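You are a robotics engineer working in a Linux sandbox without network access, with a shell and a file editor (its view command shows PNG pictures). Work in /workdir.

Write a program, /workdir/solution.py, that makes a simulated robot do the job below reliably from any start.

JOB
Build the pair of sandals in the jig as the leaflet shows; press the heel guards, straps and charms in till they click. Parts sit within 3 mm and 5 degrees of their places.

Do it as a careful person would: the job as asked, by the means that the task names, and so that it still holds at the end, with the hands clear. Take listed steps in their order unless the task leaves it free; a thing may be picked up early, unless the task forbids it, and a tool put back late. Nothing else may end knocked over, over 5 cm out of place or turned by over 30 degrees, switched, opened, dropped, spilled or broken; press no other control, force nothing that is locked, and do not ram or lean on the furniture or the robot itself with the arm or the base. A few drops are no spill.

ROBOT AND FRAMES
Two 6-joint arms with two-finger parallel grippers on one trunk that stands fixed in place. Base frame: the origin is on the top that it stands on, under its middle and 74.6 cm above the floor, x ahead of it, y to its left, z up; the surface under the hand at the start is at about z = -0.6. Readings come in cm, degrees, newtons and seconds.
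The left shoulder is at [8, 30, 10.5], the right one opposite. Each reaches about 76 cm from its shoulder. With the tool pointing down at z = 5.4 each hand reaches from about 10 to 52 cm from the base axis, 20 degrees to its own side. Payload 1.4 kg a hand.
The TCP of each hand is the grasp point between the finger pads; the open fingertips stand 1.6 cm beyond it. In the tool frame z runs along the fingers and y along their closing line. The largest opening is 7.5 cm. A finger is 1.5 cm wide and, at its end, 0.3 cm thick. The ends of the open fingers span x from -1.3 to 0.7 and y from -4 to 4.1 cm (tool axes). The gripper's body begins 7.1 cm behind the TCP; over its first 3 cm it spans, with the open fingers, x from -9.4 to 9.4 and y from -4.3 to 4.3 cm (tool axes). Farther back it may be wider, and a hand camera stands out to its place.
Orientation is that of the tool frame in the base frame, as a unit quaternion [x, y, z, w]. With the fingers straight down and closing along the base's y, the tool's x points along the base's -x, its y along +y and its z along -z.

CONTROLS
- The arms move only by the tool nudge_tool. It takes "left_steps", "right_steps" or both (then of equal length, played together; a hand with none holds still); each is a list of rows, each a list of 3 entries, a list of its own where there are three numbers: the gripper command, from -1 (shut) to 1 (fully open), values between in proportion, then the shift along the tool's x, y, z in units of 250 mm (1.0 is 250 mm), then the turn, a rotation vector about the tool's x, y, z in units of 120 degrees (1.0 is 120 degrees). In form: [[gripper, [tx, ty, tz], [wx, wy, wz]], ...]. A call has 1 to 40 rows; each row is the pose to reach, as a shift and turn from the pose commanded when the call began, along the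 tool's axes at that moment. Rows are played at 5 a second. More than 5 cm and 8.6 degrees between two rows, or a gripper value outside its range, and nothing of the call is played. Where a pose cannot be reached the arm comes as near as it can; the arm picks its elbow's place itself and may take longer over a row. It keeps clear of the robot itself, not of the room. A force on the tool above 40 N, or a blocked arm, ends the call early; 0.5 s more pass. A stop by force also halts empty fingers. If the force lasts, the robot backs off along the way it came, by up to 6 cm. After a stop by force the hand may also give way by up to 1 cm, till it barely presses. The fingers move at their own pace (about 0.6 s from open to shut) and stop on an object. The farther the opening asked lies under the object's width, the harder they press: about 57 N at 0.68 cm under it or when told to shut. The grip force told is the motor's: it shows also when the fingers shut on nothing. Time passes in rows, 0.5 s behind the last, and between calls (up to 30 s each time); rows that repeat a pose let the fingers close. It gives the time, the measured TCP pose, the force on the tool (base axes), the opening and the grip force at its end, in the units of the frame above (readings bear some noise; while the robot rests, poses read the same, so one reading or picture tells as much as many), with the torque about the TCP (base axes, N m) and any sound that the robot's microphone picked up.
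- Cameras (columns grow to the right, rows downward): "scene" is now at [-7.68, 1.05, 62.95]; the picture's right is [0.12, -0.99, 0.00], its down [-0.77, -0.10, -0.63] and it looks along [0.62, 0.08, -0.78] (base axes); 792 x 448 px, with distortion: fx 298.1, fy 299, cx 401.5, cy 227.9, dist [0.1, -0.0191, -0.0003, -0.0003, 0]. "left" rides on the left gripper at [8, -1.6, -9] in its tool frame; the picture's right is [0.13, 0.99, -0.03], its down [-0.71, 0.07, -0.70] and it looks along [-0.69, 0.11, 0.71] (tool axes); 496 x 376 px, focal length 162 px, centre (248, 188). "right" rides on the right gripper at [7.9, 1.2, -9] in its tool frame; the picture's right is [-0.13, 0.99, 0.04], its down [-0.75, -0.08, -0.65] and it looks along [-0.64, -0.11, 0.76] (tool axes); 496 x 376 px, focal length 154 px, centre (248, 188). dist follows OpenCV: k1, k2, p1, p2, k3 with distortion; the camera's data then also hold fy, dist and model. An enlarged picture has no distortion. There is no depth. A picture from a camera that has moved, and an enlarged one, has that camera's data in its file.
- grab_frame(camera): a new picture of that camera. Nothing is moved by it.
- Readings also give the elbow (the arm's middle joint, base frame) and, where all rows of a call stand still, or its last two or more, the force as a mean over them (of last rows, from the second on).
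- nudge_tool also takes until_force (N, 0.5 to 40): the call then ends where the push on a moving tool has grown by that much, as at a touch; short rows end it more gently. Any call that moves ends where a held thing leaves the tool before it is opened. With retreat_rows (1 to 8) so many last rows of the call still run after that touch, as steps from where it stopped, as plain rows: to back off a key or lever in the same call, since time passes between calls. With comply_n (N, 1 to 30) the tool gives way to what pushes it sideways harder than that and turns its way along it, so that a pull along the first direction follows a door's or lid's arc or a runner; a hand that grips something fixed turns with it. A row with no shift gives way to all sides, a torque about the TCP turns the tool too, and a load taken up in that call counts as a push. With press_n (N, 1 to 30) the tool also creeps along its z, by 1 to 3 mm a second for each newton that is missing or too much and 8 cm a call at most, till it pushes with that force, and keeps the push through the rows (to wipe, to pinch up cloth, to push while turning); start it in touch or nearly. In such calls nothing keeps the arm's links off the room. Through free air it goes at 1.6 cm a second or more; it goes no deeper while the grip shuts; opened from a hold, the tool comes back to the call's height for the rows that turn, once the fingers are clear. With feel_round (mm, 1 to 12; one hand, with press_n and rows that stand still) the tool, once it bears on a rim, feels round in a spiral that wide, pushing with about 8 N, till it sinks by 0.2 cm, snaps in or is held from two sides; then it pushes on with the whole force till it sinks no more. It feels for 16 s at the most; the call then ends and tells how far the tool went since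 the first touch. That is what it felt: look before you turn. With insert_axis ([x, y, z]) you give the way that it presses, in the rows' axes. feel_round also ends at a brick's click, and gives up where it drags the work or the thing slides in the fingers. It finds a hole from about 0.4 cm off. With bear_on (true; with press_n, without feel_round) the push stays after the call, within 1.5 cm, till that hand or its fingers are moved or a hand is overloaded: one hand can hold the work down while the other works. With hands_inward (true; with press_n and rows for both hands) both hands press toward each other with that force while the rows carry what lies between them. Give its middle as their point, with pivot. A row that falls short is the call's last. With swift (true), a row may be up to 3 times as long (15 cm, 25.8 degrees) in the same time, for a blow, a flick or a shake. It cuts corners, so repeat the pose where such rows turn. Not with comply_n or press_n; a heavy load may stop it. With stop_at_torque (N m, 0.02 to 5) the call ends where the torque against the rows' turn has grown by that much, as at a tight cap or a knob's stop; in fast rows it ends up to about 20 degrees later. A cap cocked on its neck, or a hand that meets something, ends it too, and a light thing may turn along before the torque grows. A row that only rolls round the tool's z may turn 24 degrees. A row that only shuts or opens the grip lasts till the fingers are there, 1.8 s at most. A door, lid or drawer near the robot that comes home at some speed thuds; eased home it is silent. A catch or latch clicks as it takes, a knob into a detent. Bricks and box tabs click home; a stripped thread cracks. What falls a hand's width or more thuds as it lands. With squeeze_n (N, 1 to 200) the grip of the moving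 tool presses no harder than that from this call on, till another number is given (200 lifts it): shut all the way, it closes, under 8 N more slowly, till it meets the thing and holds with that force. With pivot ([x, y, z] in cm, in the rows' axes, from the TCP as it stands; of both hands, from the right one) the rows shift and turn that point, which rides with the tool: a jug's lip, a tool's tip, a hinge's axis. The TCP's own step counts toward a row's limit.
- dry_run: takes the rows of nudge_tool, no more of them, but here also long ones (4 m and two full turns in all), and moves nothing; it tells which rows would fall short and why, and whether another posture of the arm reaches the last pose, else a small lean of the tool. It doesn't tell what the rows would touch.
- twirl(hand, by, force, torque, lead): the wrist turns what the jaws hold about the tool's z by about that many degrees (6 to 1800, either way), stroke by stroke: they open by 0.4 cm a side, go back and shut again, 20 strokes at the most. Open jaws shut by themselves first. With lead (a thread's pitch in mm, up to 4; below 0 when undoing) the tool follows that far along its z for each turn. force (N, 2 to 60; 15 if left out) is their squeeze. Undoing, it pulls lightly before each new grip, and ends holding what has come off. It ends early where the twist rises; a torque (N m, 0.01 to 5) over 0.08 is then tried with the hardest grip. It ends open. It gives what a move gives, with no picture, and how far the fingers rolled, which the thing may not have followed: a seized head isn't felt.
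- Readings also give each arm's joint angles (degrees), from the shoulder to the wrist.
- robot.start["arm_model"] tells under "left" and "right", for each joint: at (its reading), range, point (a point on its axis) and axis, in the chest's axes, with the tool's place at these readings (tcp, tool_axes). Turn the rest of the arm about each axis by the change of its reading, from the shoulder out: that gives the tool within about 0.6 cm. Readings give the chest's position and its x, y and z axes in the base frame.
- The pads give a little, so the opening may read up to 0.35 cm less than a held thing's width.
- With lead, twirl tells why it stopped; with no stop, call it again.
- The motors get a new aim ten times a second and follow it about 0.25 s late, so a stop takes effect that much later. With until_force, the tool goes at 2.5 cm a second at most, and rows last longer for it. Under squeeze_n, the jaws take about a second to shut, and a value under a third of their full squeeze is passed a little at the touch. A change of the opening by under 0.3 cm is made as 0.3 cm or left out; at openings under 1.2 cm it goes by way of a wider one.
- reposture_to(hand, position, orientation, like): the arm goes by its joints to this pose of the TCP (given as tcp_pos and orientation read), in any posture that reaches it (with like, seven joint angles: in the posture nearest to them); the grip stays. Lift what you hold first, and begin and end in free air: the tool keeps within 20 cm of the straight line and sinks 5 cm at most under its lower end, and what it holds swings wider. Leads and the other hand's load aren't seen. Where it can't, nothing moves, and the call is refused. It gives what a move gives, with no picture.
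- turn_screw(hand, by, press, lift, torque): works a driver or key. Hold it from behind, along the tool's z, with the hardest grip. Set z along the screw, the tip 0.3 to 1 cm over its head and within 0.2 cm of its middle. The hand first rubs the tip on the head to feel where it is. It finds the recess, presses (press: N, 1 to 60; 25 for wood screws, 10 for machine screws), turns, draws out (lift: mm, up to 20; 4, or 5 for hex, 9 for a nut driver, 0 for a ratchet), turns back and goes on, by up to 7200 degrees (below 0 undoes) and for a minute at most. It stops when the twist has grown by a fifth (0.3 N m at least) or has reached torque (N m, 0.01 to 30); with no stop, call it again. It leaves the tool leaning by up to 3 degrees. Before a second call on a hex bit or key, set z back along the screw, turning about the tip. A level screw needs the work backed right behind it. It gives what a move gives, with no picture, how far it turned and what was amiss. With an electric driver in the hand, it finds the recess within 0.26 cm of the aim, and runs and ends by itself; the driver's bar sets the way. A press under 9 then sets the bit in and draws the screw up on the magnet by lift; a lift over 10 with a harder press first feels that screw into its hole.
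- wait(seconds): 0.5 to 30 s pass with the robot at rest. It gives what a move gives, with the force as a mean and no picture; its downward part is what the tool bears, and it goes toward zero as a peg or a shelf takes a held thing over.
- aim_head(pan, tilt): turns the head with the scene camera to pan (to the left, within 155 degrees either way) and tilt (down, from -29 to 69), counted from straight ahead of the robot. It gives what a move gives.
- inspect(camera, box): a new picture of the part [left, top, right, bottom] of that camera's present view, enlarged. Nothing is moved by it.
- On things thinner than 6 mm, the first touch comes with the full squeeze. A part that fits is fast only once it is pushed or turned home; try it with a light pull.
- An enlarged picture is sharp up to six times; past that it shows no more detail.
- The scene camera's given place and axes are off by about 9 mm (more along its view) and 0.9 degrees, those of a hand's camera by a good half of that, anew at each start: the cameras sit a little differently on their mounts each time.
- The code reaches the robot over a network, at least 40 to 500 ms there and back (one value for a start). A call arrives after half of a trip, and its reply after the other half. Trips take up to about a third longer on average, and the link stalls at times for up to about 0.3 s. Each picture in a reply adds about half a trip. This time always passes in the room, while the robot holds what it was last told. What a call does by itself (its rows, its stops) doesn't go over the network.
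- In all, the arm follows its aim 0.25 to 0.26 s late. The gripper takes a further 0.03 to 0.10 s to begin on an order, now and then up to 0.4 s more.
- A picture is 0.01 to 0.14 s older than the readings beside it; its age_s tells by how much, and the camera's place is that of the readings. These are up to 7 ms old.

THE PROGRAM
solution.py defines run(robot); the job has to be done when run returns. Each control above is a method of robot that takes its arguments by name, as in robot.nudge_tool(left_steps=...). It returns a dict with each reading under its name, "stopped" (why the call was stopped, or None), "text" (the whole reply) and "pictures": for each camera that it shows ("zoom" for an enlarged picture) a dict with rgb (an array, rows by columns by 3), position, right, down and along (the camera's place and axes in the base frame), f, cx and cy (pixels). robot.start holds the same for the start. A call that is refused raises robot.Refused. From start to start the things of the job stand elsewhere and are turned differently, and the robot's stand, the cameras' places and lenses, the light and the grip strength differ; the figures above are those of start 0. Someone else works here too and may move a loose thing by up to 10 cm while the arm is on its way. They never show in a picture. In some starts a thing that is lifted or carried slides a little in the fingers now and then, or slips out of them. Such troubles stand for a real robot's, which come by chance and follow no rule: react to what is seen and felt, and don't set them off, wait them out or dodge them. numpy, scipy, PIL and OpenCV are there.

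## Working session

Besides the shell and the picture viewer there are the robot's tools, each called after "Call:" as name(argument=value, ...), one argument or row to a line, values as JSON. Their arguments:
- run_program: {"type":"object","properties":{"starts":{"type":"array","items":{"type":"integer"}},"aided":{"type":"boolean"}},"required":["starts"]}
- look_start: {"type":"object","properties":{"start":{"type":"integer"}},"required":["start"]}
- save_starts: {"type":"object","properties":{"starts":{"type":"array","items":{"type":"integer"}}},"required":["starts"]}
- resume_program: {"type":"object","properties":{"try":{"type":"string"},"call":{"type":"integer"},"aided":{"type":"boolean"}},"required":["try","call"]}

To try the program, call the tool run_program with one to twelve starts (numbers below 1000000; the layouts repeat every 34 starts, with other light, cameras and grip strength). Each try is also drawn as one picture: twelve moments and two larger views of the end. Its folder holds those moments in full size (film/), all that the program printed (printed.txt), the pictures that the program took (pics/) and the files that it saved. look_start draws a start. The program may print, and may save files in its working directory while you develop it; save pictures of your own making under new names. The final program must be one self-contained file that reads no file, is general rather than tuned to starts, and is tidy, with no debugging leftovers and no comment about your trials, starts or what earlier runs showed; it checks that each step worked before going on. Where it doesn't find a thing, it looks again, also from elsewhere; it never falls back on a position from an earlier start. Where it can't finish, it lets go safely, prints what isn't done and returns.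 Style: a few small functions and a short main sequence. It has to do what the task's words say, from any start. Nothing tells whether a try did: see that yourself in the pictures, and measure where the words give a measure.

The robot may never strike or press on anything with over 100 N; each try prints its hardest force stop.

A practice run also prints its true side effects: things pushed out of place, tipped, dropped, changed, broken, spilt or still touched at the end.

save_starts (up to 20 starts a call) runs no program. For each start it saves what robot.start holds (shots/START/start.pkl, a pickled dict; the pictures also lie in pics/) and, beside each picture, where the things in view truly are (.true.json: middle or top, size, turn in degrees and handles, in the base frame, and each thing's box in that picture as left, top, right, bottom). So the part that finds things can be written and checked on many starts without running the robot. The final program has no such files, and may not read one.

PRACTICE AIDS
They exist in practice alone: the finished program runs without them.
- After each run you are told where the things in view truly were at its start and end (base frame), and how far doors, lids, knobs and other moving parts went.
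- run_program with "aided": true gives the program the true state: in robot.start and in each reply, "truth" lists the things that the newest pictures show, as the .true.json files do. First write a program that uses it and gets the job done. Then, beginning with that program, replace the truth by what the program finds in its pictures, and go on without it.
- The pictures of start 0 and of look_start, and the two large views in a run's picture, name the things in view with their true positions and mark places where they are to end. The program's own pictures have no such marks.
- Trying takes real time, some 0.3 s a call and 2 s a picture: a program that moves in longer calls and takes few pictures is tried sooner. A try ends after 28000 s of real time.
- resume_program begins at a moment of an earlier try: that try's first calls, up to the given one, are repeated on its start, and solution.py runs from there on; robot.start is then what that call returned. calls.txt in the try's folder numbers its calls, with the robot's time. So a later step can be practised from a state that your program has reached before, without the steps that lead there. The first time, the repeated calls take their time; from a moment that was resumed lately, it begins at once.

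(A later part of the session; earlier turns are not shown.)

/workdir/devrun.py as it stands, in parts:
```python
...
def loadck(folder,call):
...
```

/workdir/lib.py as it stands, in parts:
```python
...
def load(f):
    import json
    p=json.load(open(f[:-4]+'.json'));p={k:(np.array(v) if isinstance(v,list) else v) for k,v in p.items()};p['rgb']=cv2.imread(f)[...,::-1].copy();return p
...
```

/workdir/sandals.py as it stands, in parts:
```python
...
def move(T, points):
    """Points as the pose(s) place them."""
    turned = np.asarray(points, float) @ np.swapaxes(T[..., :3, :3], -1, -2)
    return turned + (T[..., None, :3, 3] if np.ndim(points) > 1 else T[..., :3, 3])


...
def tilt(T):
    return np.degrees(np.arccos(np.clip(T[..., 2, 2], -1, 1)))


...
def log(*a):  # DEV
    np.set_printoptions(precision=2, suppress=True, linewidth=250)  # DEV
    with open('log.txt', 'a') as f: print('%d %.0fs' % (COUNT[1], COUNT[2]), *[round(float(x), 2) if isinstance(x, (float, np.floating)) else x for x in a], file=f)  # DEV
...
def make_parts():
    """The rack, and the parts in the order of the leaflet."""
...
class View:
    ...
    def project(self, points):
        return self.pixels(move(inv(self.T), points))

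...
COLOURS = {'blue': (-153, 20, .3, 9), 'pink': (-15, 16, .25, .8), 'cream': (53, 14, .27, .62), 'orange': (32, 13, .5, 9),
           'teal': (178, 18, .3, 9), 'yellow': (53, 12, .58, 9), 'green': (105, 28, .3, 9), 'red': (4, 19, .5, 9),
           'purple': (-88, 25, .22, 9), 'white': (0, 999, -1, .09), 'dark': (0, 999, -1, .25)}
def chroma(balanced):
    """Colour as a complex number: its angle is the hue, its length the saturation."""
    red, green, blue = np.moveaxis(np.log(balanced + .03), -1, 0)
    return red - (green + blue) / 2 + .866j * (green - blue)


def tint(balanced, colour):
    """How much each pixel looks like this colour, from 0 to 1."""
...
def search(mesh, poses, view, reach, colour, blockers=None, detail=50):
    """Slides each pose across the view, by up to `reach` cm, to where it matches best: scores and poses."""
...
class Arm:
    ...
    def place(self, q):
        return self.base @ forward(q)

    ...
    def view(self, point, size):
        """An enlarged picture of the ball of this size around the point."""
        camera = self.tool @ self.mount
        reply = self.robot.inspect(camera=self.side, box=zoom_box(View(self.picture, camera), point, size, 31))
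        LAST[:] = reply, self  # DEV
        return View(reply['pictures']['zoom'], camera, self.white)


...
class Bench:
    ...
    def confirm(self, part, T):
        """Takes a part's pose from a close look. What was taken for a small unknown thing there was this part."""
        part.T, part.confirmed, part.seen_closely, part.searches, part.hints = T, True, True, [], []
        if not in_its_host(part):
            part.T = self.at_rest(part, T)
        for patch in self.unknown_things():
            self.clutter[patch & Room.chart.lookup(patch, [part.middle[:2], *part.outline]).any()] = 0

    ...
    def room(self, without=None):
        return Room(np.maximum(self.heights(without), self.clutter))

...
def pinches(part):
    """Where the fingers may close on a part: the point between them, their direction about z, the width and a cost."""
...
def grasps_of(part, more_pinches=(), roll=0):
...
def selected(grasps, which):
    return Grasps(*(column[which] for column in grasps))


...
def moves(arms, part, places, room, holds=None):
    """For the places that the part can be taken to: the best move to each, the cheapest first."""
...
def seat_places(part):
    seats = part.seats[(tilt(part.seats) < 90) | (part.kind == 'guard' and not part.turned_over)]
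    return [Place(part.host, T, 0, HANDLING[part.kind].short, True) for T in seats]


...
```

```bash
cd /workdir; export OPENBLAS_NUM_THREADS=1; cat > t98.py <<'E'
import glob,pickle,re,sys
from sandals import *
P={p.name:p for p in make_parts()[1]}
def face_colour(mesh,T,view):
    mask=np.zeros(view.rgb.shape[:2],'uint8')
    for t in view.project(move(T,mesh.tri)).round().astype('int32'):cv2.fillConvexPoly(mask,t,1)
    return np.median(view.rgb[mask>0],0)/view.white if mask.any() else np.zeros(3)
out={}
for r in sorted(glob.glob('runs/05[689]*')):
    L=open(r+'/log.txt').read()
    for c,n,s in set(re.findall(r'(\d+) \S+  recognise .*? -> (\D+) (\S+)',L)):
        if float(s)<.49:continue
        f=r+'/snaps/%04d.pkl'%int(c)
        try:d=pickle.load(open(f,'rb'))
        except Exception:continue
        v=d['view'];v.rgb=cv2.imdecode(v.rgb,1);p=P[d['name']]
        col=face_colour(p.mesh,d['T'],v);ch=chroma(col)
        out.setdefault((p.kind,p.colour),[]).append((float(tint(col,p.colour)),np.degrees(np.angle(ch)),abs(ch),col.max(),r[5:],c,s))
pickle.dump(out,open('/tmp/cols.pkl','wb'))
np.set_printoptions(precision=2,suppress=True,linewidth=200)
for k,o in out.items():
    a=np.array([x[:4] for x in o]);print(k,len(o),'tint',np.percentile(a[:,0],[0,2,10,50]),'sat',np.percentile(a[:,2],[0,2,50,98,100]),'hue',np.percentile((a[:,1]-COLOURS[k[1]][0]+180)%360-180,[0,2,50,98,100]).round())
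print([(round(x[2],2),*x[4:]) for x in sorted(out['charm','white'],key=lambda x:-x[2])[:30]])
E
python3 t98.py
```

```text
('charm', 'green') 136 tint [0.   0.85 0.98 1.  ] sat [0.07 0.49 0.67 0.82 0.84] hue [-86. -11.  -0.  12.  22.]
('guard', 'orange') 145 tint [0.57 0.74 0.94 1.  ] sat [0.72 0.79 0.97 1.32 1.56] hue [-11.  -8.   0.   9.  10.]
('charm', 'white') 178 tint [0.   0.   0.14 1.  ] sat [0.   0.01 0.04 0.59 1.07] hue [-148.    2.   49.  148.  165.]
('strap', 'orange') 103 tint [0.49 0.83 0.91 0.96] sat [0.8  0.83 1.03 1.31 1.5 ] hue [-5. -5.  6.  9. 12.]
('footbed', 'cream') 136 tint [0.83 0.95 0.99 1.  ] sat [0.3  0.32 0.41 0.51 0.52] hue [-6. -5. -2.  2.  6.]
('sole', 'white') 437 tint [0.48 0.77 1.   1.  ] sat [0.   0.   0.01 0.06 0.08] hue [-179. -172.   25.  154.  180.]
('cushion', 'pink') 122 tint [0.74 0.88 0.93 1.  ] sat [0.42 0.48 0.55 0.63 0.66] hue [-9. -8.  1. 10. 12.]
('strap', 'teal') 64 tint [0.95 0.97 0.99 1.  ] sat [0.58 0.62 0.85 1.04 1.08] hue [-8. -8.  1.  5.  6.]
('charm', 'purple') 75 tint [0.99 0.99 1.   1.  ] sat [0.44 0.47 0.58 0.67 0.71] hue [-7. -6. -1.  6.  7.]
('guard', 'teal') 189 tint [0.72 0.87 0.98 1.  ] sat [0.44 0.53 0.81 1.08 1.19] hue [-14. -10.  -1.   4.   6.]
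('charm', 'red') 104 tint [0.41 0.76 0.91 1.  ] sat [0.86 0.86 1.09 1.37 1.43] hue [-10. -10.  -0.  14.  18.]
('charm', 'blue') 79 tint [0.95 0.97 0.98 1.  ] sat [0.46 0.54 0.93 1.17 1.17] hue [-3. -1.  3.  9. 10.]
('charm', 'yellow') 100 tint [0.97 0.98 1.   1.  ] sat [0.85 0.89 1.17 1.56 1.6 ] hue [-5. -5. -1.  3.  3.]
('cushion', 'blue') 125 tint [0.64 0.99 0.99 1.  ] sat [0.31 0.59 0.89 1.03 1.05] hue [-7. -7. -3.  2.  6.]
[(np.float64(1.07), '059_start345', '1073', '0.61'), (np.float64(1.07), '059_start345', '1071', '0.63'), (np.float64(1.06), '059_start345', '167', '0.58'), (np.float64(1.03), '059_start345', '111', '0.5'), (np.float64(0.21), '056_start268', '252', '0.6'), (np.float64(0.19), '056_start268', '917', '0.49'), (np.float64(0.18), '056_start268', '922', '0.59'), (np.float64(0.17), '058_start315', '1242', '0.49'), (np.float64(0.16), '059_start370', '276', '0.59'), (np.float64(0.15), '058_start335', '281', '0.63'), (np.float64(0.14), '059_start370', '255', '0.7'), (np.float64(0.12), '058_start315', '1244', '0.49'), (np.float64(0.12), '058_start315', '1244', '0.67'), (np.float64(0.11), '058_start306', '979', '0.59'), (np.float64(0.11), '059_start346', '923', '0.69'), (np.float64(0.11), '058_start306', '1003', '0.65'), (np.float64(0.1), '056_start267', '99', '0.58'), (np.float64(0.1), '056_start268', '194', '0.52'), (np.float64(0.1), '058_start315', '1238', '0.57'), (np.float64(0.1), '058_start306', '112', '0.59'), (np.float64(0.09), '058_start307', '629', '0.49'), (np.float64(0.09), '058_start315', '192', '0.63'), (np.float64(0.09), '058_start339', '256', '0.52'), (np.float64(0.08), '056_start268', '940', '0.62'), (np.float64(0.08), '058_start322', '1209', '0.71'), (np.float64(0.08), '056_start268', '908', '0.54'), (np.float64(0.08), '058_start339', '276', '0.53'),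 (np.float64(0.08), '059_start370', '236', '0.64'), (np.float64(0.08), '058_start306', '983', '0.58'), (np.float64(0.08), '058_start315', '118', '0.62')]
```

```bash
cd /workdir; ./R 059 | cut -c1-500; W=170 ./L 059_start358 "SLANT\|look_over\|travelled" | sed -n '/== white cloud/,/== blue ball/p' | head -60
```

```text
342 1257 O|rhea a|wclo a|ysta a|||||||gdia a||rfoo D<drop@453>lD.m|ogua aD...<entry@541>|lfoo m|ogua D..<FORCE@591>|lfoo m|ogua <gone@615>laD.mm|lfoo m|tgua aD.mmF|rfoo m|tgua aaD.mm|rfoo m|||wclo a.D...m|||gdia aD....m||
343 1166 O|ysta a|rhea a|pflo a|||||||||ogua aaD.mmF|lfoo mmm|ogua aaD.mm|lfoo m|tgua a<drop@667>aD.mmF|rfoo m|tgua aaD.mm|rfoo m|ostr D...mm||wclo aaaa.D.m|||||
345 1201 O|wclo a|rhea a<moved@146><gone@152>llll|bbal a|lrou S|gdia a|pflo a|rrou SSa||rsol SaD.m||lsqu <gone@431>lD.mmm||||ysta a|rfoo D.mmm|ogua aaD.mmF|lfoo m|ogua aaD.mm|lfoo m|tgua aD.mmF|rfoo m|tgua aaD.mm|rfoo m||tstr D...mm|wclo <gone@1067>la<sit@1082><gone@1095>l<gone@1103><gone@1110><gone@1118>llla<moved@1166><gone@1173>la<moved@1193><gone@1200> GAVE@1201 
346 1119 O|rhea a|ysta a|bbal a|gdia a|pflo a|||||rrou D.mmm||||ogua aaD..mmF|lfoo m|ogua aaD.mm|lfoo m|tgua aa<drop@738>D.mm|rfoo m||tstr a<drop@836>laD..mm|wclo a..D.m|||||
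351 1154 O|pflo a|bbal a|tgua a|ysta a<moved@186>Sa<sit@217>||rsol aaD.m|||||||ogua aD.mmF|lfoo m|ogua aaD.mm|lfoo m|tgua aD.mmF|rfoo m|tgua aaD.mm|rfoo m|||wclo aa...D..m|||||
357 994 O|pflo a|lrou a|||||||||ogua aD..mmF|lfoo m|ogua aaD.mm|lfoo m||rfoo mm|||wclo a...D...m|||||
358 1722 O|rhea a|ysta a|pflo a|rsqu a|ostr a|||||||||ogua aaD...<entry@570>|lfoo m|ogua D...<entry@631>llll|lfoo m|ogua D.mmF|lfoo m|ogua aaD.mm|lfoo m|tgua Sa<sit@845>laaD...<entry@949>l|rfoo mm|tgua D...<entry@1032>|rfoo m|tgua D...<entry@1092>|rfoo m|tgua D.|rfoo m|tgua D.mmF|rfoo mm|tgua aaD.mm|rfoo m|||wclo a..D.m|bbal aaaD.m|||rhea D......mm|
359 1130 O|rrou |rhea a|gdia a|ysta a|pflo a|tgua a<sit@214>la<reach@235>|||||rrou <gone@367>l5SD.m||||ogua aaD.mm|lfoo m||rfoo m|ostr D....mm||wclo aa...D...m|bbal D....m|ysta D....mm|gdia D....m|rhea D....mm|pflo D...m
361 463 O|pflo a|ogua a|ostr a|gdia SSSSa<moved@264><gone@272>lSSSaaa<nohand@387><nohand@391><nohand@395><nohand@398><nohand@405><nohand@413><nohand@416><nohand@423><nohand@431><nohand@434><nohand@441><nohand@449><nohand@452><nohand@459> GAVE@463 
363 950 O|bbal <gone@110>lll|ysta a|tgua a|||lrou D<drop@257>lD.mmm<seat@315>m|||||||lfoo m|tgua aaD.mm|rfoo mm|||wclo a<moved@711>aa.D.m|||||
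365 1120 O|gdia S|pflo a<moved@147><gone@156>l|gdia a|pflo a|bbal a|ostr a|||||||||ogua aaD.mm|lfoo m|tgua aaD.mmF|rfoo mm|tgua aaD.mm|rfoo m|||wclo a...D.m|||||
370 948 O|tgua a<sit@137>lSa|wclo Saa<moved@219>a<moved@228>Sa<moved@259><gone@269>lSa||||||rsqu <gone@476>l<gone@487>l36<unseen@621>l<gone@635><gone@644>l36<unseen@777>l<gone@791><gone@800>l36<unseen@933>l<gone@947> GAVE@948 
1376 == white cloud real 2305 cpu 123
1378 rec white cloud .67 [.19 .08 -.19 1.49 -1.06 -.36] tilt 90.3 low -.21 
1378 aside white cloud right 34.34 strap [-5. 1.08] tilt 90.0 .0 tool 42.0 48.0 pad [.15 1.47] w 1.8 2.9
1381 refit white cloud .82 [-.14 -.07 -.07 -.2 1.38 1.56]
1384 felt -.11
1385 refit white cloud .72 [.07 .08 -. -.5 -.28 -.46]
1388 gripped white cloud width 1.62 of 1.8 force 50.9 [. . . . . -.]
1390 refit white cloud .73 [.01 -. .02 .43 -.19 .91]
1390 put white cloud orange strap 4.09 lean -2.0 grasp off [-.08 .01 .04 .31 .18 .81]
1394 refit white cloud .76 [.01 .02 .01 1.63 -.62 -.42]
1395 refit orange strap .75 [.08 .05 -.01 -.16 -.08 1.54]
1398 depth .23 -1.2 [-.04 .12 -.24 .31 .05 .01]
1399 depth .25 -1.2 [.05 -.06 -.25 -.4 .44 .37]
1404 rec white cloud .73 [.19 .03 .19 .53 .02 1.25] tilt .53 low 5.37 
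1404 direct white cloud left 4.64 strap [-5. 1.08] tilt .53 .0 tool .53 .0 pad [.08 1.44] w 1.48 2.58
1408 refit white cloud .81 [-.05 -.02 -.02 .21 .18 -.02]
1409 felt inf
1411 gripped white cloud width 1.25 of 1.48 force 51.2 [-.06 .02 .02 -.12 -.06 .02]
1413 refit orange strap .59 [.16 -.03 -.03 -.22 .18 .78]
1414 refit white cloud .6 [.06 -.02 . -1.22 -.78 -6.43]
1414 put white cloud orange strap .28 lean .0 grasp off [.03 .04 .07 .42 -1.32 -6.5]
1418 refit white cloud .68 [-.01 -.01 .02 -.2 -.21 -2.69]
1419 refit orange strap .63 [-.02 .16 .01 .36 -.57 1.32]
1423 depth .45 .69 [.03 .12 -.45 -.02 -.32 -.]
1425 TEXT heard: snap
1425 push 6.8 [-2.3, 2.1, 4.9] [-.05 .1 .01 -.17 -.41 .02]
1429 refit orange strap .62 [-.01 .16 .03 .37 -.43 1.03]
1430 refit white cloud .91 [.01 .01 .01 -.02 .25 -10.95]
1430 misfit white cloud .03 .01 10.95 clicked True
1430 == blue ball real 2414 cpu 131
```

```bash
cd /workdir; export OPENBLAS_NUM_THREADS=1; H=380 python3 snaps.py 4 059_start358 1408 1414 1418 1430; python3 - <<'E'
from sandals import *
np.set_printoptions(precision=2,suppress=True,linewidth=200)
p=make_parts()[1][12];p.T=np.eye(4)
for x in pinches(p):print(np.round(x[0],2),x[1],round(x[2],2),round(x[3],2))
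E
grep -n "cloud" src/2_parts.py | head
```

```text
[ 0.   -0.11  0.47] 0 1.8 1.6
[ 0.   -0.11  0.47] 9 1.8 2.08
[ 0.02 -0.16  0.47] 18 1.76 2.35
[ 0.02 -0.16  0.47] 27 1.69 3.63
[-0.07 -0.09  0.47] 45 1.48 2.25
[-0.24  0.07  0.47] 54 1.42 2.76
[-0.25  0.09  0.47] 63 1.37 2.83
[-0.25  0.08  0.47] 72 1.31 2.79
[-0.25  0.08  0.47] 81 1.23 4.13
[-0.    0.08  0.47] 90 1.15 0.57
[0.25 0.08 0.47] 99 1.23 4.13
[0.25 0.08 0.47] 108 1.31 2.79
[0.25 0.09 0.47] 117 1.37 2.83
[0.24 0.07 0.47] 126 1.42 2.76
[ 0.07 -0.09  0.47] 135 1.48 2.25
[-0.02 -0.16  0.47] 153 1.69 3.63
[-0.02 -0.16  0.47] 162 1.76 2.35
[-0.   -0.11  0.47] 171 1.8 2.08
[ 0.   -0.11  0.6 ] 0 1.8 2.3
[ 0.   -0.11  0.6 ] 9 1.8 2.78
[ 0.02 -0.16  0.6 ] 18 1.76 3.05
[ 0.02 -0.16  0.6 ] 27 1.69 4.33
[-0.07 -0.09  0.6 ] 45 1.48 2.95
[-0.24  0.07  0.6 ] 54 1.42 3.46
[-0.25  0.09  0.6 ] 63 1.37 3.53
[-0.25  0.08  0.6 ] 72 1.31 3.49
[-0.25  0.08  0.6 ] 81 1.23 4.83
[-0.    0.08  0.6 ] 90 1.15 1.27
[0.25 0.08 0.6 ] 99 1.23 4.83
[0.25 0.08 0.6 ] 108 1.31 3.49
[0.25 0.09 0.6 ] 117 1.37 3.53
[0.24 0.07 0.6 ] 126 1.42 3.46
[ 0.07 -0.09  0.6 ] 135 1.48 2.95
[-0.02 -0.16  0.6 ] 153 1.69 4.33
[-0.02 -0.16  0.6 ] 162 1.76 3.05
[-0.   -0.11  0.6 ] 171 1.8 2.78
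81:    'cloud': both_halves(np.array([(0, -.49), (.621, -.49), (.81, -.396), (.896, -.195), (.898, -.02), (.697, .195), (.487, .226),
184:    feet = [('left', mirror, -5, 'orange', [('cloud', 'white', 1), ('ball', 'blue', 24), ('star', 'yellow', 5)]),
```

View /workdir/v/a.png

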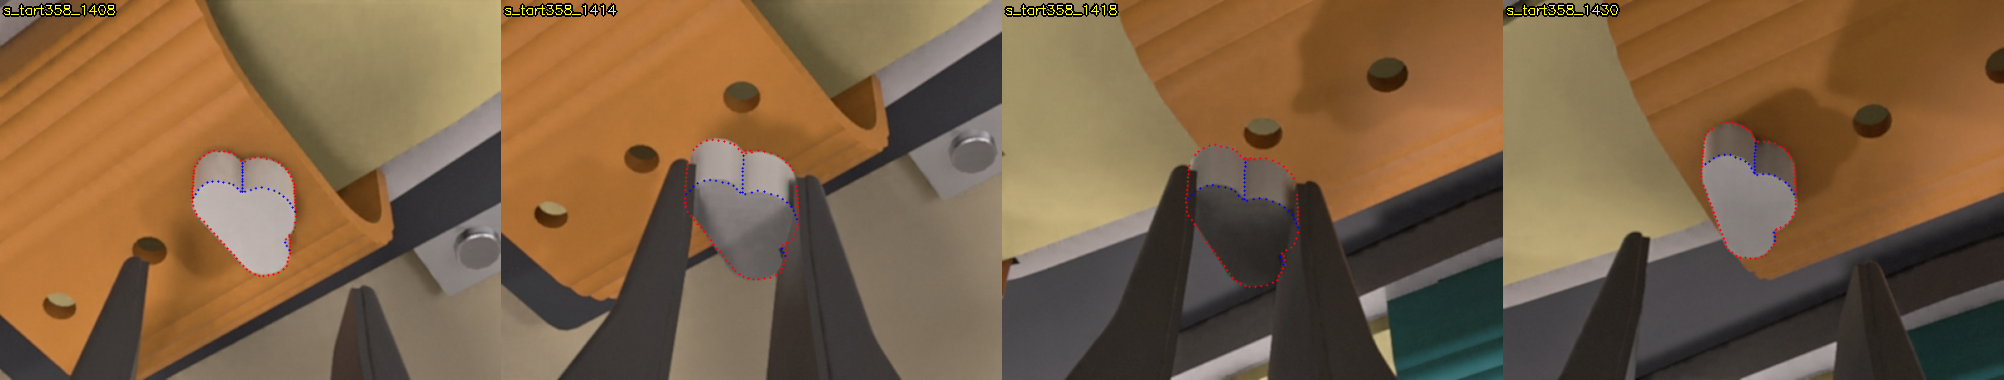

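```bash
cd /workdir; export OPENBLAS_NUM_THREADS=1; cat > t99.py <<'E'
import glob,re,sys,collections,numpy as np
out=collections.defaultdict(list)
for r in sorted(sum((glob.glob('runs/%s*'%a) for a in sys.argv[1:]),[])):
    last={}
    for l in open(r+'/log.txt'):
        m=re.search(r' gripped (\w+ \w+) charm width (\S+) of (\S+)',l)
        if m:last[m[1]]=float(m[3])
        m=re.search(r' misfit (\w+ \w+) charm (\S+) (\S+) (\S+) clicked True',l)
        if m and 'ball' not in m[1]:out[m[1],last[m[1]]].append(round(float(m[4]),1))
for k in sorted(out):print(k,len(out[k]),sorted(out[k])[-14:], np.median(out[k]).round(1))
E
python3 t99.py 053 056 057 058 059; python3 - <<'E'
from sandals import *
np.set_printoptions(precision=2,suppress=True,linewidth=200)
for i in (14,15,16,17):
    p=make_parts()[1][i];p.T=np.eye(4);print(p.name,[(int(x[1]),round(float(x[2]),2),round(float(x[3]),2)) for x in pinches(p) if x[0][2]==.47])
E
```

```text
('green diamond', 1.37) 38 [1.8, 2.0, 2.1, 2.1, 2.3, 2.4, 2.4, 2.4, 2.4, 2.6, 2.8, 2.8, 3.1, 5.2] 1.2
('purple flower', 1.53) 34 [0.8, 1.0, 1.2, 1.2, 1.2, 1.2, 1.3, 1.5, 1.5, 1.8, 2.1, 2.4, 2.9, 3.0] 0.7
('purple flower', 1.56) 4 [0.2, 0.3, 1.0, 1.2] 0.6
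('red heart', 1.57) 4 [0.0, 0.1, 0.4, 0.5] 0.2
('red heart', 1.64) 34 [1.8, 2.0, 2.1, 2.1, 2.2, 2.4, 2.5, 2.8, 2.8, 2.9, 3.1, 3.2, 3.2, 3.8] 1.5
('white cloud', 1.15) 33 [1.8, 1.8, 1.8, 1.8, 1.9, 1.9, 2.1, 2.3, 2.8, 3.1, 3.2, 3.7, 3.7, 4.2] 1.1
('white cloud', 1.37) 1 [0.0] 0.0
('white cloud', 1.48) 4 [0.1, 2.0, 3.1, 10.9] 2.6
('white cloud', 1.8) 1 [0.8] 0.8
('yellow star', 1.6) 32 [1.0, 1.0, 1.1, 1.1, 1.1, 1.1, 1.3, 1.4, 1.4, 1.6, 1.6, 1.6, 2.8, 2.8] 0.8
('yellow star', 1.65) 1 [0.5] 0.5
('yellow star', 1.67) 5 [0.1, 0.8, 0.9, 1.0, 1.1] 0.9
yellow star charm [(0, 1.67, 1.53), (9, 1.65, 2.38), (18, 1.6, 0.8), (27, 1.65, 2.38), (36, 1.67, 1.54), (45, 1.65, 2.38), (54, 1.6, 0.8), (63, 1.65, 2.38), (72, 1.67, 1.54), (81, 1.65, 2.38), (90, 1.6, 0.8), (99, 1.65, 2.38), (108, 1.67, 1.54), (117, 1.65, 2.38), (126, 1.6, 0.8), (135, 1.65, 2.38), (144, 1.67, 1.54), (153, 1.65, 2.38), (162, 1.6, 0.8), (171, 1.65, 2.38)]
green diamond charm [(0, 1.78, 1.59), (9, 1.75, 2.84), (18, 1.69, 2.73), (27, 1.61, 4.04), (45, 1.37, 0.69), (63, 1.61, 4.04), (72, 1.69, 2.73), (81, 1.75, 2.84), (90, 1.78, 1.59), (99, 1.75, 2.84), (108, 1.69, 2.73), (117, 1.61, 4.04), (135, 1.37, 0.69), (153, 1.61, 4.04), (162, 1.69, 2.73), (171, 1.75, 2.84)]
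red heart charm [(0, 1.64, 1.52), (9, 1.62, 2.78), (18, 1.57, 1.49), (27, 1.55, 2.65), (36, 1.5, 3.94), (45, 1.45, 2.92), (54, 1.5, 1.67), (63, 1.55, 2.54), (72, 1.56, 1.68), (81, 1.54, 2.94), (90, 1.48, 0.74), (99, 1.54, 2.94), (108, 1.56, 1.68), (117, 1.55, 2.54), (126, 1.5, 1.67), (135, 1.45, 2.92), (144, 1.5, 3.94), (153, 1.55, 2.65), (162, 1.57, 1.49), (171, 1.62, 2.78)]
purple flower charm [(0, 1.56, 1.48), (9, 1.56, 1.83), (18, 1.53, 0.77), (27, 1.56, 1.83), (36, 1.56, 1.48), (45, 1.56, 1.83), (54, 1.53, 0.77), (63, 1.56, 1.83), (72, 1.56, 1.48), (81, 1.56, 1.83), (90, 1.53, 0.77), (99, 1.56, 1.83), (108, 1.56, 1.48), (117, 1.56, 1.83), (126, 1.53, 0.77), (135, 1.56, 1.83), (144, 1.56, 1.48), (153, 1.56, 1.83), (162, 1.53, 0.77), (171, 1.56, 1.83)]
```

```bash
cd /workdir; export OPENBLAS_NUM_THREADS=1; grep -l "gripped white cloud charm width .* of 1.\(48\|37\)" runs/05[3689]*/log.txt | while read f; do echo $f $(grep "direct white cloud" $f | cut -c1-150); done; ls runs/058*/ck*.pkl | wc -l; ls runs/059_start358/ck1[34]*; cat > t100.py <<'E'
import sys,pickle,devrun
from sandals import *
np.set_printoptions(precision=2,suppress=True,linewidth=200)
A=sys.argv[1:]
b=devrun.loadck(A[0],int(A[1]));p=b.parts[int(A[2])]
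b.confirm(p,pickle.load(open('runs/%s/snaps/%04d.pkl'%(A[0],int(A[3])),'rb'))['T'])
g=grasps_of(p);room=b.room(p)
for w in np.unique(g.width.round(2)):
    h=selected(g,g.width.round(2)==w)
    print(w,[(m.arm.side,round(m.cost,1),round(180-tilt(m.place.T@m.grasp))) for m in moves(b.arms,p,seat_places(p),room,h)])
print(len(g.pose))
E
python3 t100.py 059_start358 1403 12 1404
```

```text
runs/053_start228/log.txt 842 1761s direct white cloud charm left 2.92 strap [-5. 1.08] tilt 0.5 0.0 tool 0.5 0.0 pad [0.07 1.44] w 1.15 2.25
runs/053_start234/log.txt 1228 3101s direct white cloud charm left 2.81 strap [-5. 1.08] tilt 0.4 0.0 tool 0.4 0.0 pad [0.07 1.44] w 1.15 2.25
runs/056_start243/log.txt 933 2037s direct white cloud charm right 6.06 strap [-5. 1.08] tilt 50.65 0.0 tool 32.65 18.0 pad [0.14 1.56] w 1.48 2.58
runs/056_start256/log.txt 1135 2429s direct white cloud charm left 4.61 strap [-5. 1.08] tilt 0.57 0.0 tool 0.57 0.0 pad [0.08 1.44] w 1.48 2.58
runs/056_start261/log.txt 848 1984s direct white cloud charm left 2.61 strap [-5. 1.08] tilt 0.63 0.0 tool 0.63 0.0 pad [0.07 1.44] w 1.15 2.25
runs/058_start306/log.txt 1025 2099s direct white cloud charm left 7.6 strap [-5. 1.08] tilt 50.9 0.0 tool 39.04 12.0 pad [0.38 1.49] w 1.48 2.58
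runs/058_start315/log.txt 1269 2984s direct white cloud charm left 2.81 strap [-5. 1.08] tilt 0.47 0.0 tool 0.47 0.0 pad [0.07 1.44] w 1.15 2.25
runs/058_start322/log.txt 1282 3064s direct white cloud charm left 10.1 strap [-5. 1.08] tilt 51.51 0.0 tool 15.51 36.0 pad [0.46 1.47] w 1.48 2.58
runs/058_start339/log.txt 947 2264s direct white cloud charm left 7.79 strap [-5. 1.08] tilt 0.37 0.0 tool 12.15 12.0 pad [-0.06 1.54] w 1.37 2.47
runs/059_start358/log.txt 1404 2969s direct white cloud charm left 4.64 strap [-5. 1.08] tilt 0.53 0.0 tool 0.53 0.0 pad [0.08 1.44] w 1.48 2.58
528
runs/059_start358/ck1336.pkl
runs/059_start358/ck1376.pkl
runs/059_start358/ck1402.pkl
runs/059_start358/ck1430.pkl
runs/059_start358/ck1454.pkl
runs/059_start358/ck1474.pkl
runs/059_start358/ck1493.pklTraceback (most recent call last):
  File "/workdir/t100.py", line 5, in <module>
    b=devrun.loadck(A[0],int(A[1]));p=b.parts[int(A[2])]
  File "/workdir/devrun.py", line 29, in loadck
    try:bench=pickle.load(gzip.open(f))
                          ~~~~~~~~~^^^
    binary_file = GzipFile(filename, gz_mode, compresslevel)
    fileobj = self.myfileobj = builtins.open(filename, mode or 'rb')
                               ~~~~~~~~~~~~~^^^^^^^^^^^^^^^^^^^^^^^^
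FileNotFoundError: [Errno 2] No such file or directory: '/workdir/runs/059_start358/ck1403.pkl'
```

```bash
cd /workdir; export OPENBLAS_NUM_THREADS=1; python3 t100.py 059_start358 1402 12 1404; ls runs/056_start256/ck11[23]*  runs/058_start339/ck09[34]*; python3 t100.py 056_start256 1133 12 1135;python3 t100.py 058_start339 945 12 947; grep -n "^FINGER\|^TIP\|^SHUT\|def finger" -A3 src/4_arm.py | head -60
```

```text
1.15 []
1.23 [('left', np.float64(7.6), 0)]
1.31 [('left', np.float64(5.2), 0)]
1.37 [('left', np.float64(5.2), 0), ('right', np.float64(7.9), 0)]
1.4 []
1.42 [('left', np.float64(5.2), 0), ('right', np.float64(5.8), 0)]
1.48 [('left', np.float64(4.6), 0), ('right', np.float64(5.1), 0)]
1.69 [('left', np.float64(6.0), 0), ('right', np.float64(6.3), 0)]
1.76 [('right', np.float64(5.3), 0), ('left', np.float64(7.1), 6)]
1.8 [('right', np.float64(5.2), 0)]
35280
runs/056_start256/ck1133.pkl
runs/058_start339/ck0945.pkl
1.15 []
1.23 [('left', np.float64(7.5), 0)]
1.31 [('left', np.float64(5.2), 0)]
1.37 [('left', np.float64(5.2), 0)]
1.4 []
1.42 [('left', np.float64(5.1), 0), ('right', np.float64(5.8), 0)]
1.48 [('left', np.float64(4.6), 0), ('right', np.float64(5.1), 0)]
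1.69 [('left', np.float64(6.0), 0), ('right', np.float64(6.4), 0)]
1.76 [('right', np.float64(5.3), 0), ('left', np.float64(7.4), 6)]
1.8 [('right', np.float64(5.2), 0)]
35280
1.15 []
1.23 []
1.31 [('left', np.float64(8.6), 0)]
1.37 [('left', np.float64(7.8), 12)]
1.4 []
1.42 []
1.48 []
1.69 []
1.76 []
1.8 []
35280
13:FINGER = np.array([(TIP, -.5, .65, .005, .2), (-1.1, -3, .65, .08, .68), (-3, -5, .65, .2, 1.5), (-5.1, -9.5, .65, .28, 2.55)])
14-
15-
16-def chain(q):
--
65:def finger_rings(width, side):
66-    return [np.array([(x, side * (y + width / 2), z) for x, y in ((back, inner), (front, inner), (front, outer), (back, outer))])
67-            for z, back, front, inner, outer in FINGER]
68-
--
70:def finger_triangles(width):
71-    return np.vstack([loft(*finger_rings(width, side)) for side in (-1, 1)])
72-
73-
74:def finger_points(width):
75-    """Points on both fingers, for one opening or many."""
76-    points = []
77-    for z in TIP - np.array([0, .25, .5, .8, 1.2, 1.8, 2.7, 3.6, 4.6, 5.7, 6.8]):
--
83:SHUT_TIPS, FINGER_ROOTS = finger_points(0)[:20], finger_points(0)[:, 2] < -2.5
84-
85-
86-class Arm:
```

```bash
cd /workdir; export OPENBLAS_NUM_THREADS=1; W=170 ./L 059_start343 "SLANT\|look_over\|travelled" | tail -22; ls runs/059_start343 | grep -v "^ck"; W=170 ./L 056_start243 "SLANT\|look_over\|travelled" | grep -B14 "misfit yellow"; grep -h "misfit .* charm .* clicked True" runs/05[3689]*/log.txt | awk '{print $8}' | sort -n | tail -12 | tr '\n' ' '
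```

```text
1130 direct purple flower right 5.85 strap [5. 4.88] tilt 41.61 .0 tool 29.61 12.0 pad [-.07 1.41] w 1.56 2.66
1133 refit purple flower .88 [.03 .02 -.07 .52 .59 -.19]
1136 felt -.09
1137 refit purple flower .86 [-.08 .01 . -.23 .62 .16]
1142 gripped purple flower width 1.48 of 1.56 force 52.0 [.01 .03 . -.02 .01 -.06]
1144 refit purple flower .82 [-.04 -.02 -.01 .43 .06 .94]
1144 put purple flower teal strap 1.62 lean .0 grasp off [.02 -.01 -.03 .11 .05 .76]
1147 refit purple flower .81 [-.01 .01 -. .22 .33 .3]
1148 refit teal strap .83 [-.01 -.02 .02 .23 -.07 -.13]
1152 depth .16 .71 [.02 .05 -.16 .18 .24 .02]
1153 depth .64 .71 [.08 -.02 -.63 -.84 -.31 .2]
1155 push 6.8 [1.4, 2.6, 7.7] [.07 -.02 -.1 -.02 -.54 .17]
1156 push 13.6 [1.8, 1.8, 13.2] [.09 -.11 -.11 -.34 -.5 .27]
1157 push 20.4 [-1.0, -1.7, 19.3] [.1 -.18 -.13 -.45 -.46 .22]
1158 push 27.2 [.5, 1.8, 25.6] [.16 -.13 -.17 -.5 -.81 .35]
1159 TEXT heard: snap
1159 push 34.0 [1.1, -1.1, 30.6] [.13 -.26 -.16 -1.5 -.31 .71]
1160 TEXT heard: pop
1163 refit teal strap .64 [.04 .15 .08 .04 .31 -1.17]
1164 refit purple flower .87 [-.05 .02 .1 .04 .35 1.22]
1164 misfit purple flower .06 .11 1.22 clicked True
1166 ALL DONE
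calls.txt
film
film.png
log.txt
pics
plan0026.pkl
plan0026.png
plan0105.pkl
plan0105.png
printed.txt
snaps
solution.py
1001 refit yellow star .82 [-.01 .12 . -.23 .29 -.38]
1005 gripped yellow star width 1.51 of 1.6 force 52.9 [-.02 -.04 -. -. . .1]
1007 refit yellow star .75 [-.06 .05 .04 -2.83 -.72 1.69]
1007 put yellow star orange strap 1.71 lean .0 grasp off [.1 .12 .08 2.97 -1.34 1.02]
1010 refit yellow star .64 [-.01 .04 -.03 -.07 .24 1.44]
1011 refit orange strap .62 [-.01 -.09 .02 .16 -.13 -.09]
1014 depth .47 .55 [.01 .08 -.47 .09 -.02 -.13]
1016 push 6.8 [.7, -.1, 6.5] [-.11 .03 -.11 .23 -.02 -.07]
1017 push 13.6 [1.0, 1.5, 12.2] [-.11 -.08 -.24 -.35 .03 -.18]
1018 TEXT heard: snap
1018 push 20.4 [3.7, 1.8, 19.9] [-.1 -.12 -.39 -.47 .45 .01]
1019 TEXT heard: pop
1022 refit orange strap .71 [-.1 -.12 -.01 .28 .14 .32]
1023 refit yellow star .87 [. -.01 .11 .57 .42 -2.76]
1023 misfit yellow star .01 .12 2.76 clicked True
0.12 0.12 0.12 0.12 0.13 0.13 0.13 0.15 0.16 0.16 0.17 0.26 
```

```bash
cd /workdir; grep -oh "heard: [^|]*" runs/0[45]*/log.txt | sort | uniq -c; for f in $(grep -l "heard: .*pop" runs/0[45]*/log.txt); do echo $f; grep -B3 -A1 "heard: .*pop" $f | cut -c1-120; done | head -80; sed -n 86,277p src/4_arm.py
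```

```text
      6 heard: pop
    671 heard: snap
     12 heard: snap 
      2 heard: thud 
      2 heard: thud, thud, thud
      1 heard: thud, thud, thud, thud
runs/050_start172/log.txt
1031 2102s STOP stopped in row 5 (right hand): the force on the tool passed its limit at 53 N (the readings are from aft
1033 2104s TROUBLE yellow star charm stopped in row 5 (right hand): the force on the tool passed its limit at 53 N (the 
1033 2104s  put yellow star charm None 0.16 lean 0.0 grasp off [ 0.  0.  0. -0. -0. -0.]
1034 2109s    TEXT heard: pop
1036 2110s   refit yellow star charm 0.6 [-0.07 -0.01  0.03  8.6  16.29  0.43]
runs/051_start219/log.txt
1611 3401s  put white cloud charm None 0.12 lean 0.0 grasp off [ 0.19  0.02 -0.06 -0.42 -5.72  2.65]
1613 3402s   refit white cloud charm 0.58 [ 0.02 -0.03 -0.03 -6.22  0.06  0.63]
1614 3402s   refit white cloud charm 0.62 [  0.01  -0.51  -0.08 -41.56 -16.3   29.55]
1617 3407s    TEXT heard: pop
1621 3413s   refit jig 0.66 [ 0.06 -0.04 -0.02 -0.02 -0.08 -0.22]
--
1760 3674s  put blue ball charm None 1.02 lean 0.0 grasp off [ 0.05 -0.    0.03  0.41 -0.29 -0.13]
1762 3680s   refit blue ball charm 0.85 [ 0.   -0.01  0.   -0.07  0.16 -0.51]
1766 3687s TROUBLE blue ball charm row 1 steps farther than a row can; nothing moved
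1767 3691s    TEXT heard: pop
1768 3691s  recognise blue ball charm -> blue ball charm 0.35 [  2.04   0.97  -2.74 -95.42 -40.49   2.79] tilt 94.91 low
runs/056_start243/log.txt
1017 2230s   push 13.6 [1.0, 1.5, 12.2] [-0.11 -0.08 -0.24 -0.35  0.03 -0.18]
1018 2232s    TEXT heard: snap
1018 2232s   push 20.4 [3.7, 1.8, 19.9] [-0.1  -0.12 -0.39 -0.47  0.45  0.01]
1019 2234s    TEXT heard: pop
1022 2238s   refit orange strap 0.71 [-0.1  -0.12 -0.01  0.28  0.14  0.32]
runs/056_start263/log.txt
624 1271s   push 13.6 [1.2, -0.3, 13.5] [ 0.04 -0.2  -0.09 -0.81  0.14 -0.14]
625 1273s    TEXT heard: snap
625 1273s   push 20.4 [2.1, -1.4, 18.0] [-0.08 -0.21 -0.19 -0.87  0.21 -0.09]
626 1276s    TEXT heard: pop
627 1278s    TEXT heard: snap
runs/059_start343/log.txt
1158 2726s   push 27.2 [0.5, 1.8, 25.6] [ 0.16 -0.13 -0.17 -0.5  -0.81  0.35]
1159 2728s    TEXT heard: snap
1159 2728s   push 34.0 [1.1, -1.1, 30.6] [ 0.13 -0.26 -0.16 -1.5  -0.31  0.71]
1160 2732s    TEXT heard: pop
1163 2736s   refit teal strap 0.64 [ 0.04  0.15  0.08  0.04  0.31 -1.17]
class Arm:
    """One arm: what its motors read (`read`), where its joints truly are (`q`), and its moves."""

    # Calibration terms: base pose, camera mount, joint offsets, and the joints' sag and play under load
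    USUAL = np.array([[0] * 6, [0] * 6, [0] * 6, [.02, .04, .02, .2, .22, .2], [.14, .33, .15, .1, .11, .14]])
    SPREAD = np.array([[1.5, 1.5, 1.5, 1, 1.5, 2], [.45, .45, .8, .5, .5, .5], [1e-3, 1, 1.5, 2, 2, 2],
                       [.01, .02, .06, .15, .15, .1], [.05, .12, .05, .08, .05, .05]])

    def __init__(self, robot, side, stand):
        self.robot, self.side, self.stand, self.other = robot, side, stand, None
        self.mounting = pose((6, 30 if side == 'left' else -30, 10.5))
        self.picture = robot.start['pictures'][side]
        self.given_base, self.given_mount = stand @ self.mounting, inv(self.tool_reading(robot.start)) @ inv(self.mounting) @ camera_pose(self.picture)
        self.sightings, self.touches, self.bias, self.opening, self.white = [], [], np.zeros(6), WIDEST, np.full(3, 150.)
        self.load, self.grasp, self.span, self.clicked, self.barred = None, None, None, False, []
        self.least_gap = LEAST_GAP
        self.use(self.USUAL)
        self.take_readings(robot.start)
        self.synchronise()
        self.home = self.q

    def use(self, terms):
        self.terms, self.base = terms, nudged(self.given_base, terms[0])
        self.mount = self.given_mount @ nudged(np.eye(4), terms[1])

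    def errors(self, read, drive=0.):
        loads = gravity_loads(read) - np.degrees(STIFFNESS) / 100 * drive
        return self.terms[2] + self.terms[3] * loads + self.terms[4] * np.tanh(loads / (.27, .2, .35, .08, .14, .18))

    def tool_reading(self, reply):
        R = Rotation.from_quat(reply[self.side + '_orientation']).as_matrix()
        return inv(self.mounting) @ pose(reply[self.side + '_tcp_pos'], R)

    def take_readings(self, reply):
        """Blends the joint readings with the tool's finer position reading."""
        a, sign = reply[self.side + '_joint angles'], -1 if self.side == 'left' else 1
        read = np.array([sign * a[0], a[1], a[3], a[4], sign * (a[5] - 90), sign * a[6]])
        slopes, miss = jacobian(read), gap(forward(read), self.tool_reading(reply))
        trust = slopes.T / np.array([.015, .015, .015, .08, .08, .08]) ** 2
        self.read = read + np.linalg.solve(np.eye(6) / .04 ** 2 + trust @ slopes, trust @ miss)
        self.reply, self.width = reply, reply[self.side + '_grip_width']

    def synchronise(self):
        """Commands the present pose outright, so that the next rows start from a known command."""
        self.command = self.read
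        for back in (0, .5, 2):
            target = self.read.clip(LIMITS[:, 0] + back, LIMITS[:, 1] - back) - (0, 0, back, 0, 0, 0)
            T = self.mounting @ forward(target)
            try:
                self.take_readings(self.robot.reposture_to(
                    hand=self.side, position=T[:3, 3].tolist(), like=self.reply[self.side + '_joint angles'],
                    orientation=Rotation.from_matrix(T[:3, :3]).as_quat().tolist()))
            except self.robot.Refused:
                continue
            self.command = target
            return

    @property
    def q(self):
        return self.read + self.errors(self.read, self.command - self.read)

    @property
    def tool(self):
        return self.place(self.q)

    def place(self, q):
        return self.base @ forward(q)

    def joints(self, T):
        return inverse(inv(self.base) @ T)

    def leeway(self, q):
        return leeway(q - self.terms[2])

    def calibrate(self):
        """Fits the arm's errors to all sightings and touches of the jig."""
        read, drive, seen = (np.array(column) for column in zip(*self.sightings))

        def misses(x):
            self.use(x.reshape(5, 6) * self.SPREAD + self.USUAL)
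            placed = self.place(read + self.errors(read, drive)) @ self.mount @ seen
            felt = [move(self.place(at + self.errors(at, push)), finger_points(0))[:, 2].min() - JIG_TOP for at, push in self.touches]
            return np.r_[(gap(np.eye(4), placed) / [.05, .05, .05, .12, .12, .12]).ravel(), np.array(felt) / .015, x]
        best = least_squares(misses, ((self.terms - self.USUAL) / self.SPREAD).ravel(), loss='soft_l1', f_scale=2.5, max_nfev=20)
        misses(best.x)
        return best.fun[:6 * len(read)].reshape(-1, 6)  # DEV

    def rows(self, commands):
        steps = inv(forward(self.command)) @ forward(commands)
        return {self.side + '_steps': [[self.opening / 3.75 - 1, (s[:3, 3] / 25).tolist(), (w / 120).tolist()] for s, w in zip(steps, angles(steps))]}

    def play(self, commands, **options):
        for first in range(0, len(commands), 24):
            part = np.array(commands[first:first + 24])
            try:
                self.take_readings(self.robot.nudge_tool(**self.rows(part), **options))
            except self.robot.Refused as refusal:
                self.synchronise()
                raise Trouble(refusal)
            self.command = part[-1]
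            self.clicked |= any(sound in self.reply['text'] for sound in ('snap', 'click'))
            if self.reply['stopped'] or 'short' in self.reply['text']:
                why = self.reply['stopped'] or 'the arm fell short'
                log('STOP', self.reply['stopped'], self.reply['text'][:0], self.read, part[-1])  # DEV
                if not self.reply['stopped']:
                    self.barred.append(self.command + self.errors(self.command))
                for arm in self, self.other:  # a stop resets the commands of both
                    arm.take_readings(self.reply)
                    arm.synchronise()
                if 'squeeze_n' not in options:
                    raise Trouble(why)

    def commands(self, path):
        return path - self.errors(path - self.terms[2]) + self.bias

    def shake(self, path, strengths, extra=0., **options):
        """Follows the tool poses while all joints shake, by so many times their friction, and then stands still."""
        q = self.joints(path)
        if self.leeway(q).min() < 0:
            raise Trouble('the %s arm cannot reach there' % self.side)
        commands = self.commands(q) + extra
        shakes = np.outer(strengths * (-1) ** np.arange(len(path)), FRICTION)
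        self.play(np.vstack([commands + shakes, commands[-1:]]), **options)

    def glide(self, goal, settle=0, stride=.8, extra=0.):
        """Moves the tool straight to the goal; a fading shake of `settle` rows more takes out the joints' friction."""
        start = self.tool
        step = gap(start, goal)
        count = int(max(norm(step[:3]), norm(step[3:]) / 3) / stride) + 2
        shares = np.r_[np.linspace(0, 1, count + 1)[1:], np.ones(settle)]
        path = np.array([nudged(start, share * step) for share in shares])
        self.shake(path, np.r_[np.full(count, 2.5), np.linspace(2.8, 1, settle)], extra)

    def settle(self, goal, tolerance, points=((0, 0, TIP),)):
        """Glides to the goal till these points of the tool lie within the tolerance of their places. Returns the miss."""
        for tried in range(4):
            if tried == 2 and (abs(self.joints(goal) - self.q) > .4 + abs(FRICTION)).any():
                self.synchronise()
            self.glide(goal, 10)
            self.bias = (self.bias + .25 * (self.joints(goal) - self.q).clip(-.4, .4)).clip(-.35, .35)
            miss = norm((move(self.tool, points) - move(goal, points)) * (1, 1, .6), axis=1).max()
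            log('  settle', miss, gap(goal, self.tool))  # DEV
            if miss < tolerance:
                break
        return miss

    def rise(self, height):
        """Goes straight up, as far as the arm can."""
        goals = pose(np.outer(np.linspace(height, .2, 8), (0, 0, 1))) @ self.tool
        self.glide(goals[np.argmax(self.leeway(self.joints(goals)) > 1)], 1, .5)

    def give(self, T, point):
        """How far the joints give for each newton with which a point that rides with the tool presses down."""
        force, lever = -self.base[2, :3], self.base[:3, :3].T @ (point - T[:3, 3])
        return jacobian(self.joints(T)).T @ np.r_[force, np.radians(np.cross(lever, force))] / STIFFNESS

    def stir(self, T, point, reach, twist, force=3):
        """Presses lightly with the point while the tool circles round the pose and turns to and fro."""
        phase = np.linspace(0, 1, 22)
        size, way = abs(np.sin(np.pi * phase)) ** .5, np.exp(4j * np.pi * phase)
        steps = np.c_[reach * way.real, reach * way.imag, np.zeros((22, 3)), twist * np.sin(6 * np.pi * phase)] * size[:, None]
        self.shake(np.array([nudged(T, step) for step in steps]), np.full(22, 2.8), force * self.give(T, point))

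    def push(self, T, point, forces):
        """Presses straight down with the point, with these forces one after the other."""
        self.shake(np.array([T] * len(forces)), np.full(len(forces), 2.), np.outer(forces, self.give(T, point)))

    def touch_down(self, T, level):
        """Lowers the fingers from the pose till they touch a surface near this level. Returns the surface's height."""
        T = lift(level - .2 - move(T, finger_points(self.width))[:, 2].min()) @ T
        self.glide(T, 2, .4)
        self.push(T, move(T, (0, 0, TIP)), np.array([1, 2, 3, 3, 3, 3]))
        return move(self.tool, finger_points(self.width))[:, 2].min()

    def grip(self, opening, squeeze=200):
        self.opening = np.clip(opening, 0, WIDEST)
        self.play([self.command] * 3, squeeze_n=squeeze)

    def pinch(self, squeeze):
        """Shuts the fingers with this force, till a soft thing gives way no more."""
        for _ in range(4):
            before = self.width
            self.grip(0, squeeze)
            if squeeze > 8 or before - self.width < .06:
                break

    def view(self, point, size):
        """An enlarged picture of the ball of this size around the point."""
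        camera = self.tool @ self.mount
        reply = self.robot.inspect(camera=self.side, box=zoom_box(View(self.picture, camera), point, size, 31))
        LAST[:] = reply, self  # DEV
        return View(reply['pictures']['zoom'], camera, self.white)
```

```bash
cd /workdir; W=150 ./L 056_start263 "SLANT\|look_over\|travelled" | awk '$1>612&&$1<640'; sed -n '624,630p' runs/056_start263/calls.txt | cut -c1-200; for f in runs/05[3689]*/log.txt; do grep -A1 "heard: snap" $f | grep " push " | awk '{print $4}' ; done | sort -n | uniq -c;  W=150 ./L 050_start172 "SLANT\|look_over\|travelled" | awk '$1>1024&&$1<1037'
```

```text
614 refit orange guard .64 [-. .15 .17 2.97 .1 -.23]
614 depth .43 [-.02 .07 .84 2.61 .27 -.08]
618 refit left sole .56 [.02 -.05 .06 -.11 .45 .44]
619 refit orange guard .71 [.03 -.1 .07 -.58 -.53 .49]
619 misfit orange guard .08 .11 .48 clicked False
623 push 6.8 [-.8, 1.0, 4.3] [-.04 -.19 -.02 -.69 -.12 .15]
624 push 13.6 [1.2, -.3, 13.5] [.04 -.2 -.09 -.81 .14 -.14]
625 TEXT heard: snap
625 push 20.4 [2.1, -1.4, 18.0] [-.08 -.21 -.19 -.87 .21 -.09]
626 TEXT heard: pop
627 TEXT heard: snap
629 refit left sole .78 [.03 -.01 -. .17 -.29 .51]
630 refit orange guard .84 [-.04 -.01 .02 -.06 -.11 1.59]
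630 misfit orange guard .0 .03 1.59 clicked True
630 == left footbed real 1070 cpu 81
632 refit left sole .57 [-.04 -.09 .06 -.32 -. .5]
633 refit left footbed .81 [.04 .12 -.05 1.43 -.34 .1]
633 misfit left footbed .12 .15 .1 clicked False
633 == teal guard real 1073 cpu 82
635 rec teal guard .98 [.13 -.08 .02 -4.67 -2.79 .42] tilt 90.01 low -.19 
635 aside teal guard left 23.77 None [-25.87 -3.35] tilt 90.0 90.0 tool 6.65 6.65 pad [.07 1.71] w 4.89 5.99
638 refit teal guard .69 [-.15 .07 -.11 -4.39 -2.12 .34]
639 felt inf
624 1271.3 s nudge_tool
625 1273.2 s nudge_tool
626 1275.5 s nudge_tool
627 1277.5 s nudge_tool
628 1280.8 s nudge_tool
629 1280.9 s inspect
630 1281.1 s inspect
      5 6.0
     43 6.8
    162 13.6
    146 20.4
     24 27.2
      1 34.0
1026 depth .29 [.01 .11 -.3 .35 -.06 -.08]
1028 push 6.8 [.1, .3, 7.3] [.08 .18 .29 .57 .19 -.11]
1029 push 13.6 [4.7, 2.1, 16.7] [-.03 .13 .3 .41 .2 -.48]
1030 push 20.4 [3.1, 2.0, 22.1] [.06 .15 .29 .41 -.09 -.25]
1031 TEXT heard: snap | stopped in row 5 (right hand): the force on the tool passed its limit at 53 N (the readings are from after the stop); the comm
1031 STOP stopped in row 5 (right hand): the force on the tool passed its limit at 53 N (the readings are from after the stop); the commanded pose is 
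1033 TROUBLE yellow star stopped in row 5 (right hand): the force on the tool passed its limit at 53 N (the readings are from after the stop); the com
1033 put yellow star None .16 lean .0 grasp off [. . . -. -. -.]
1034 TEXT heard: pop
1036 refit yellow star .6 [-.07 -.01 .03 8.6 16.29 .43]
```

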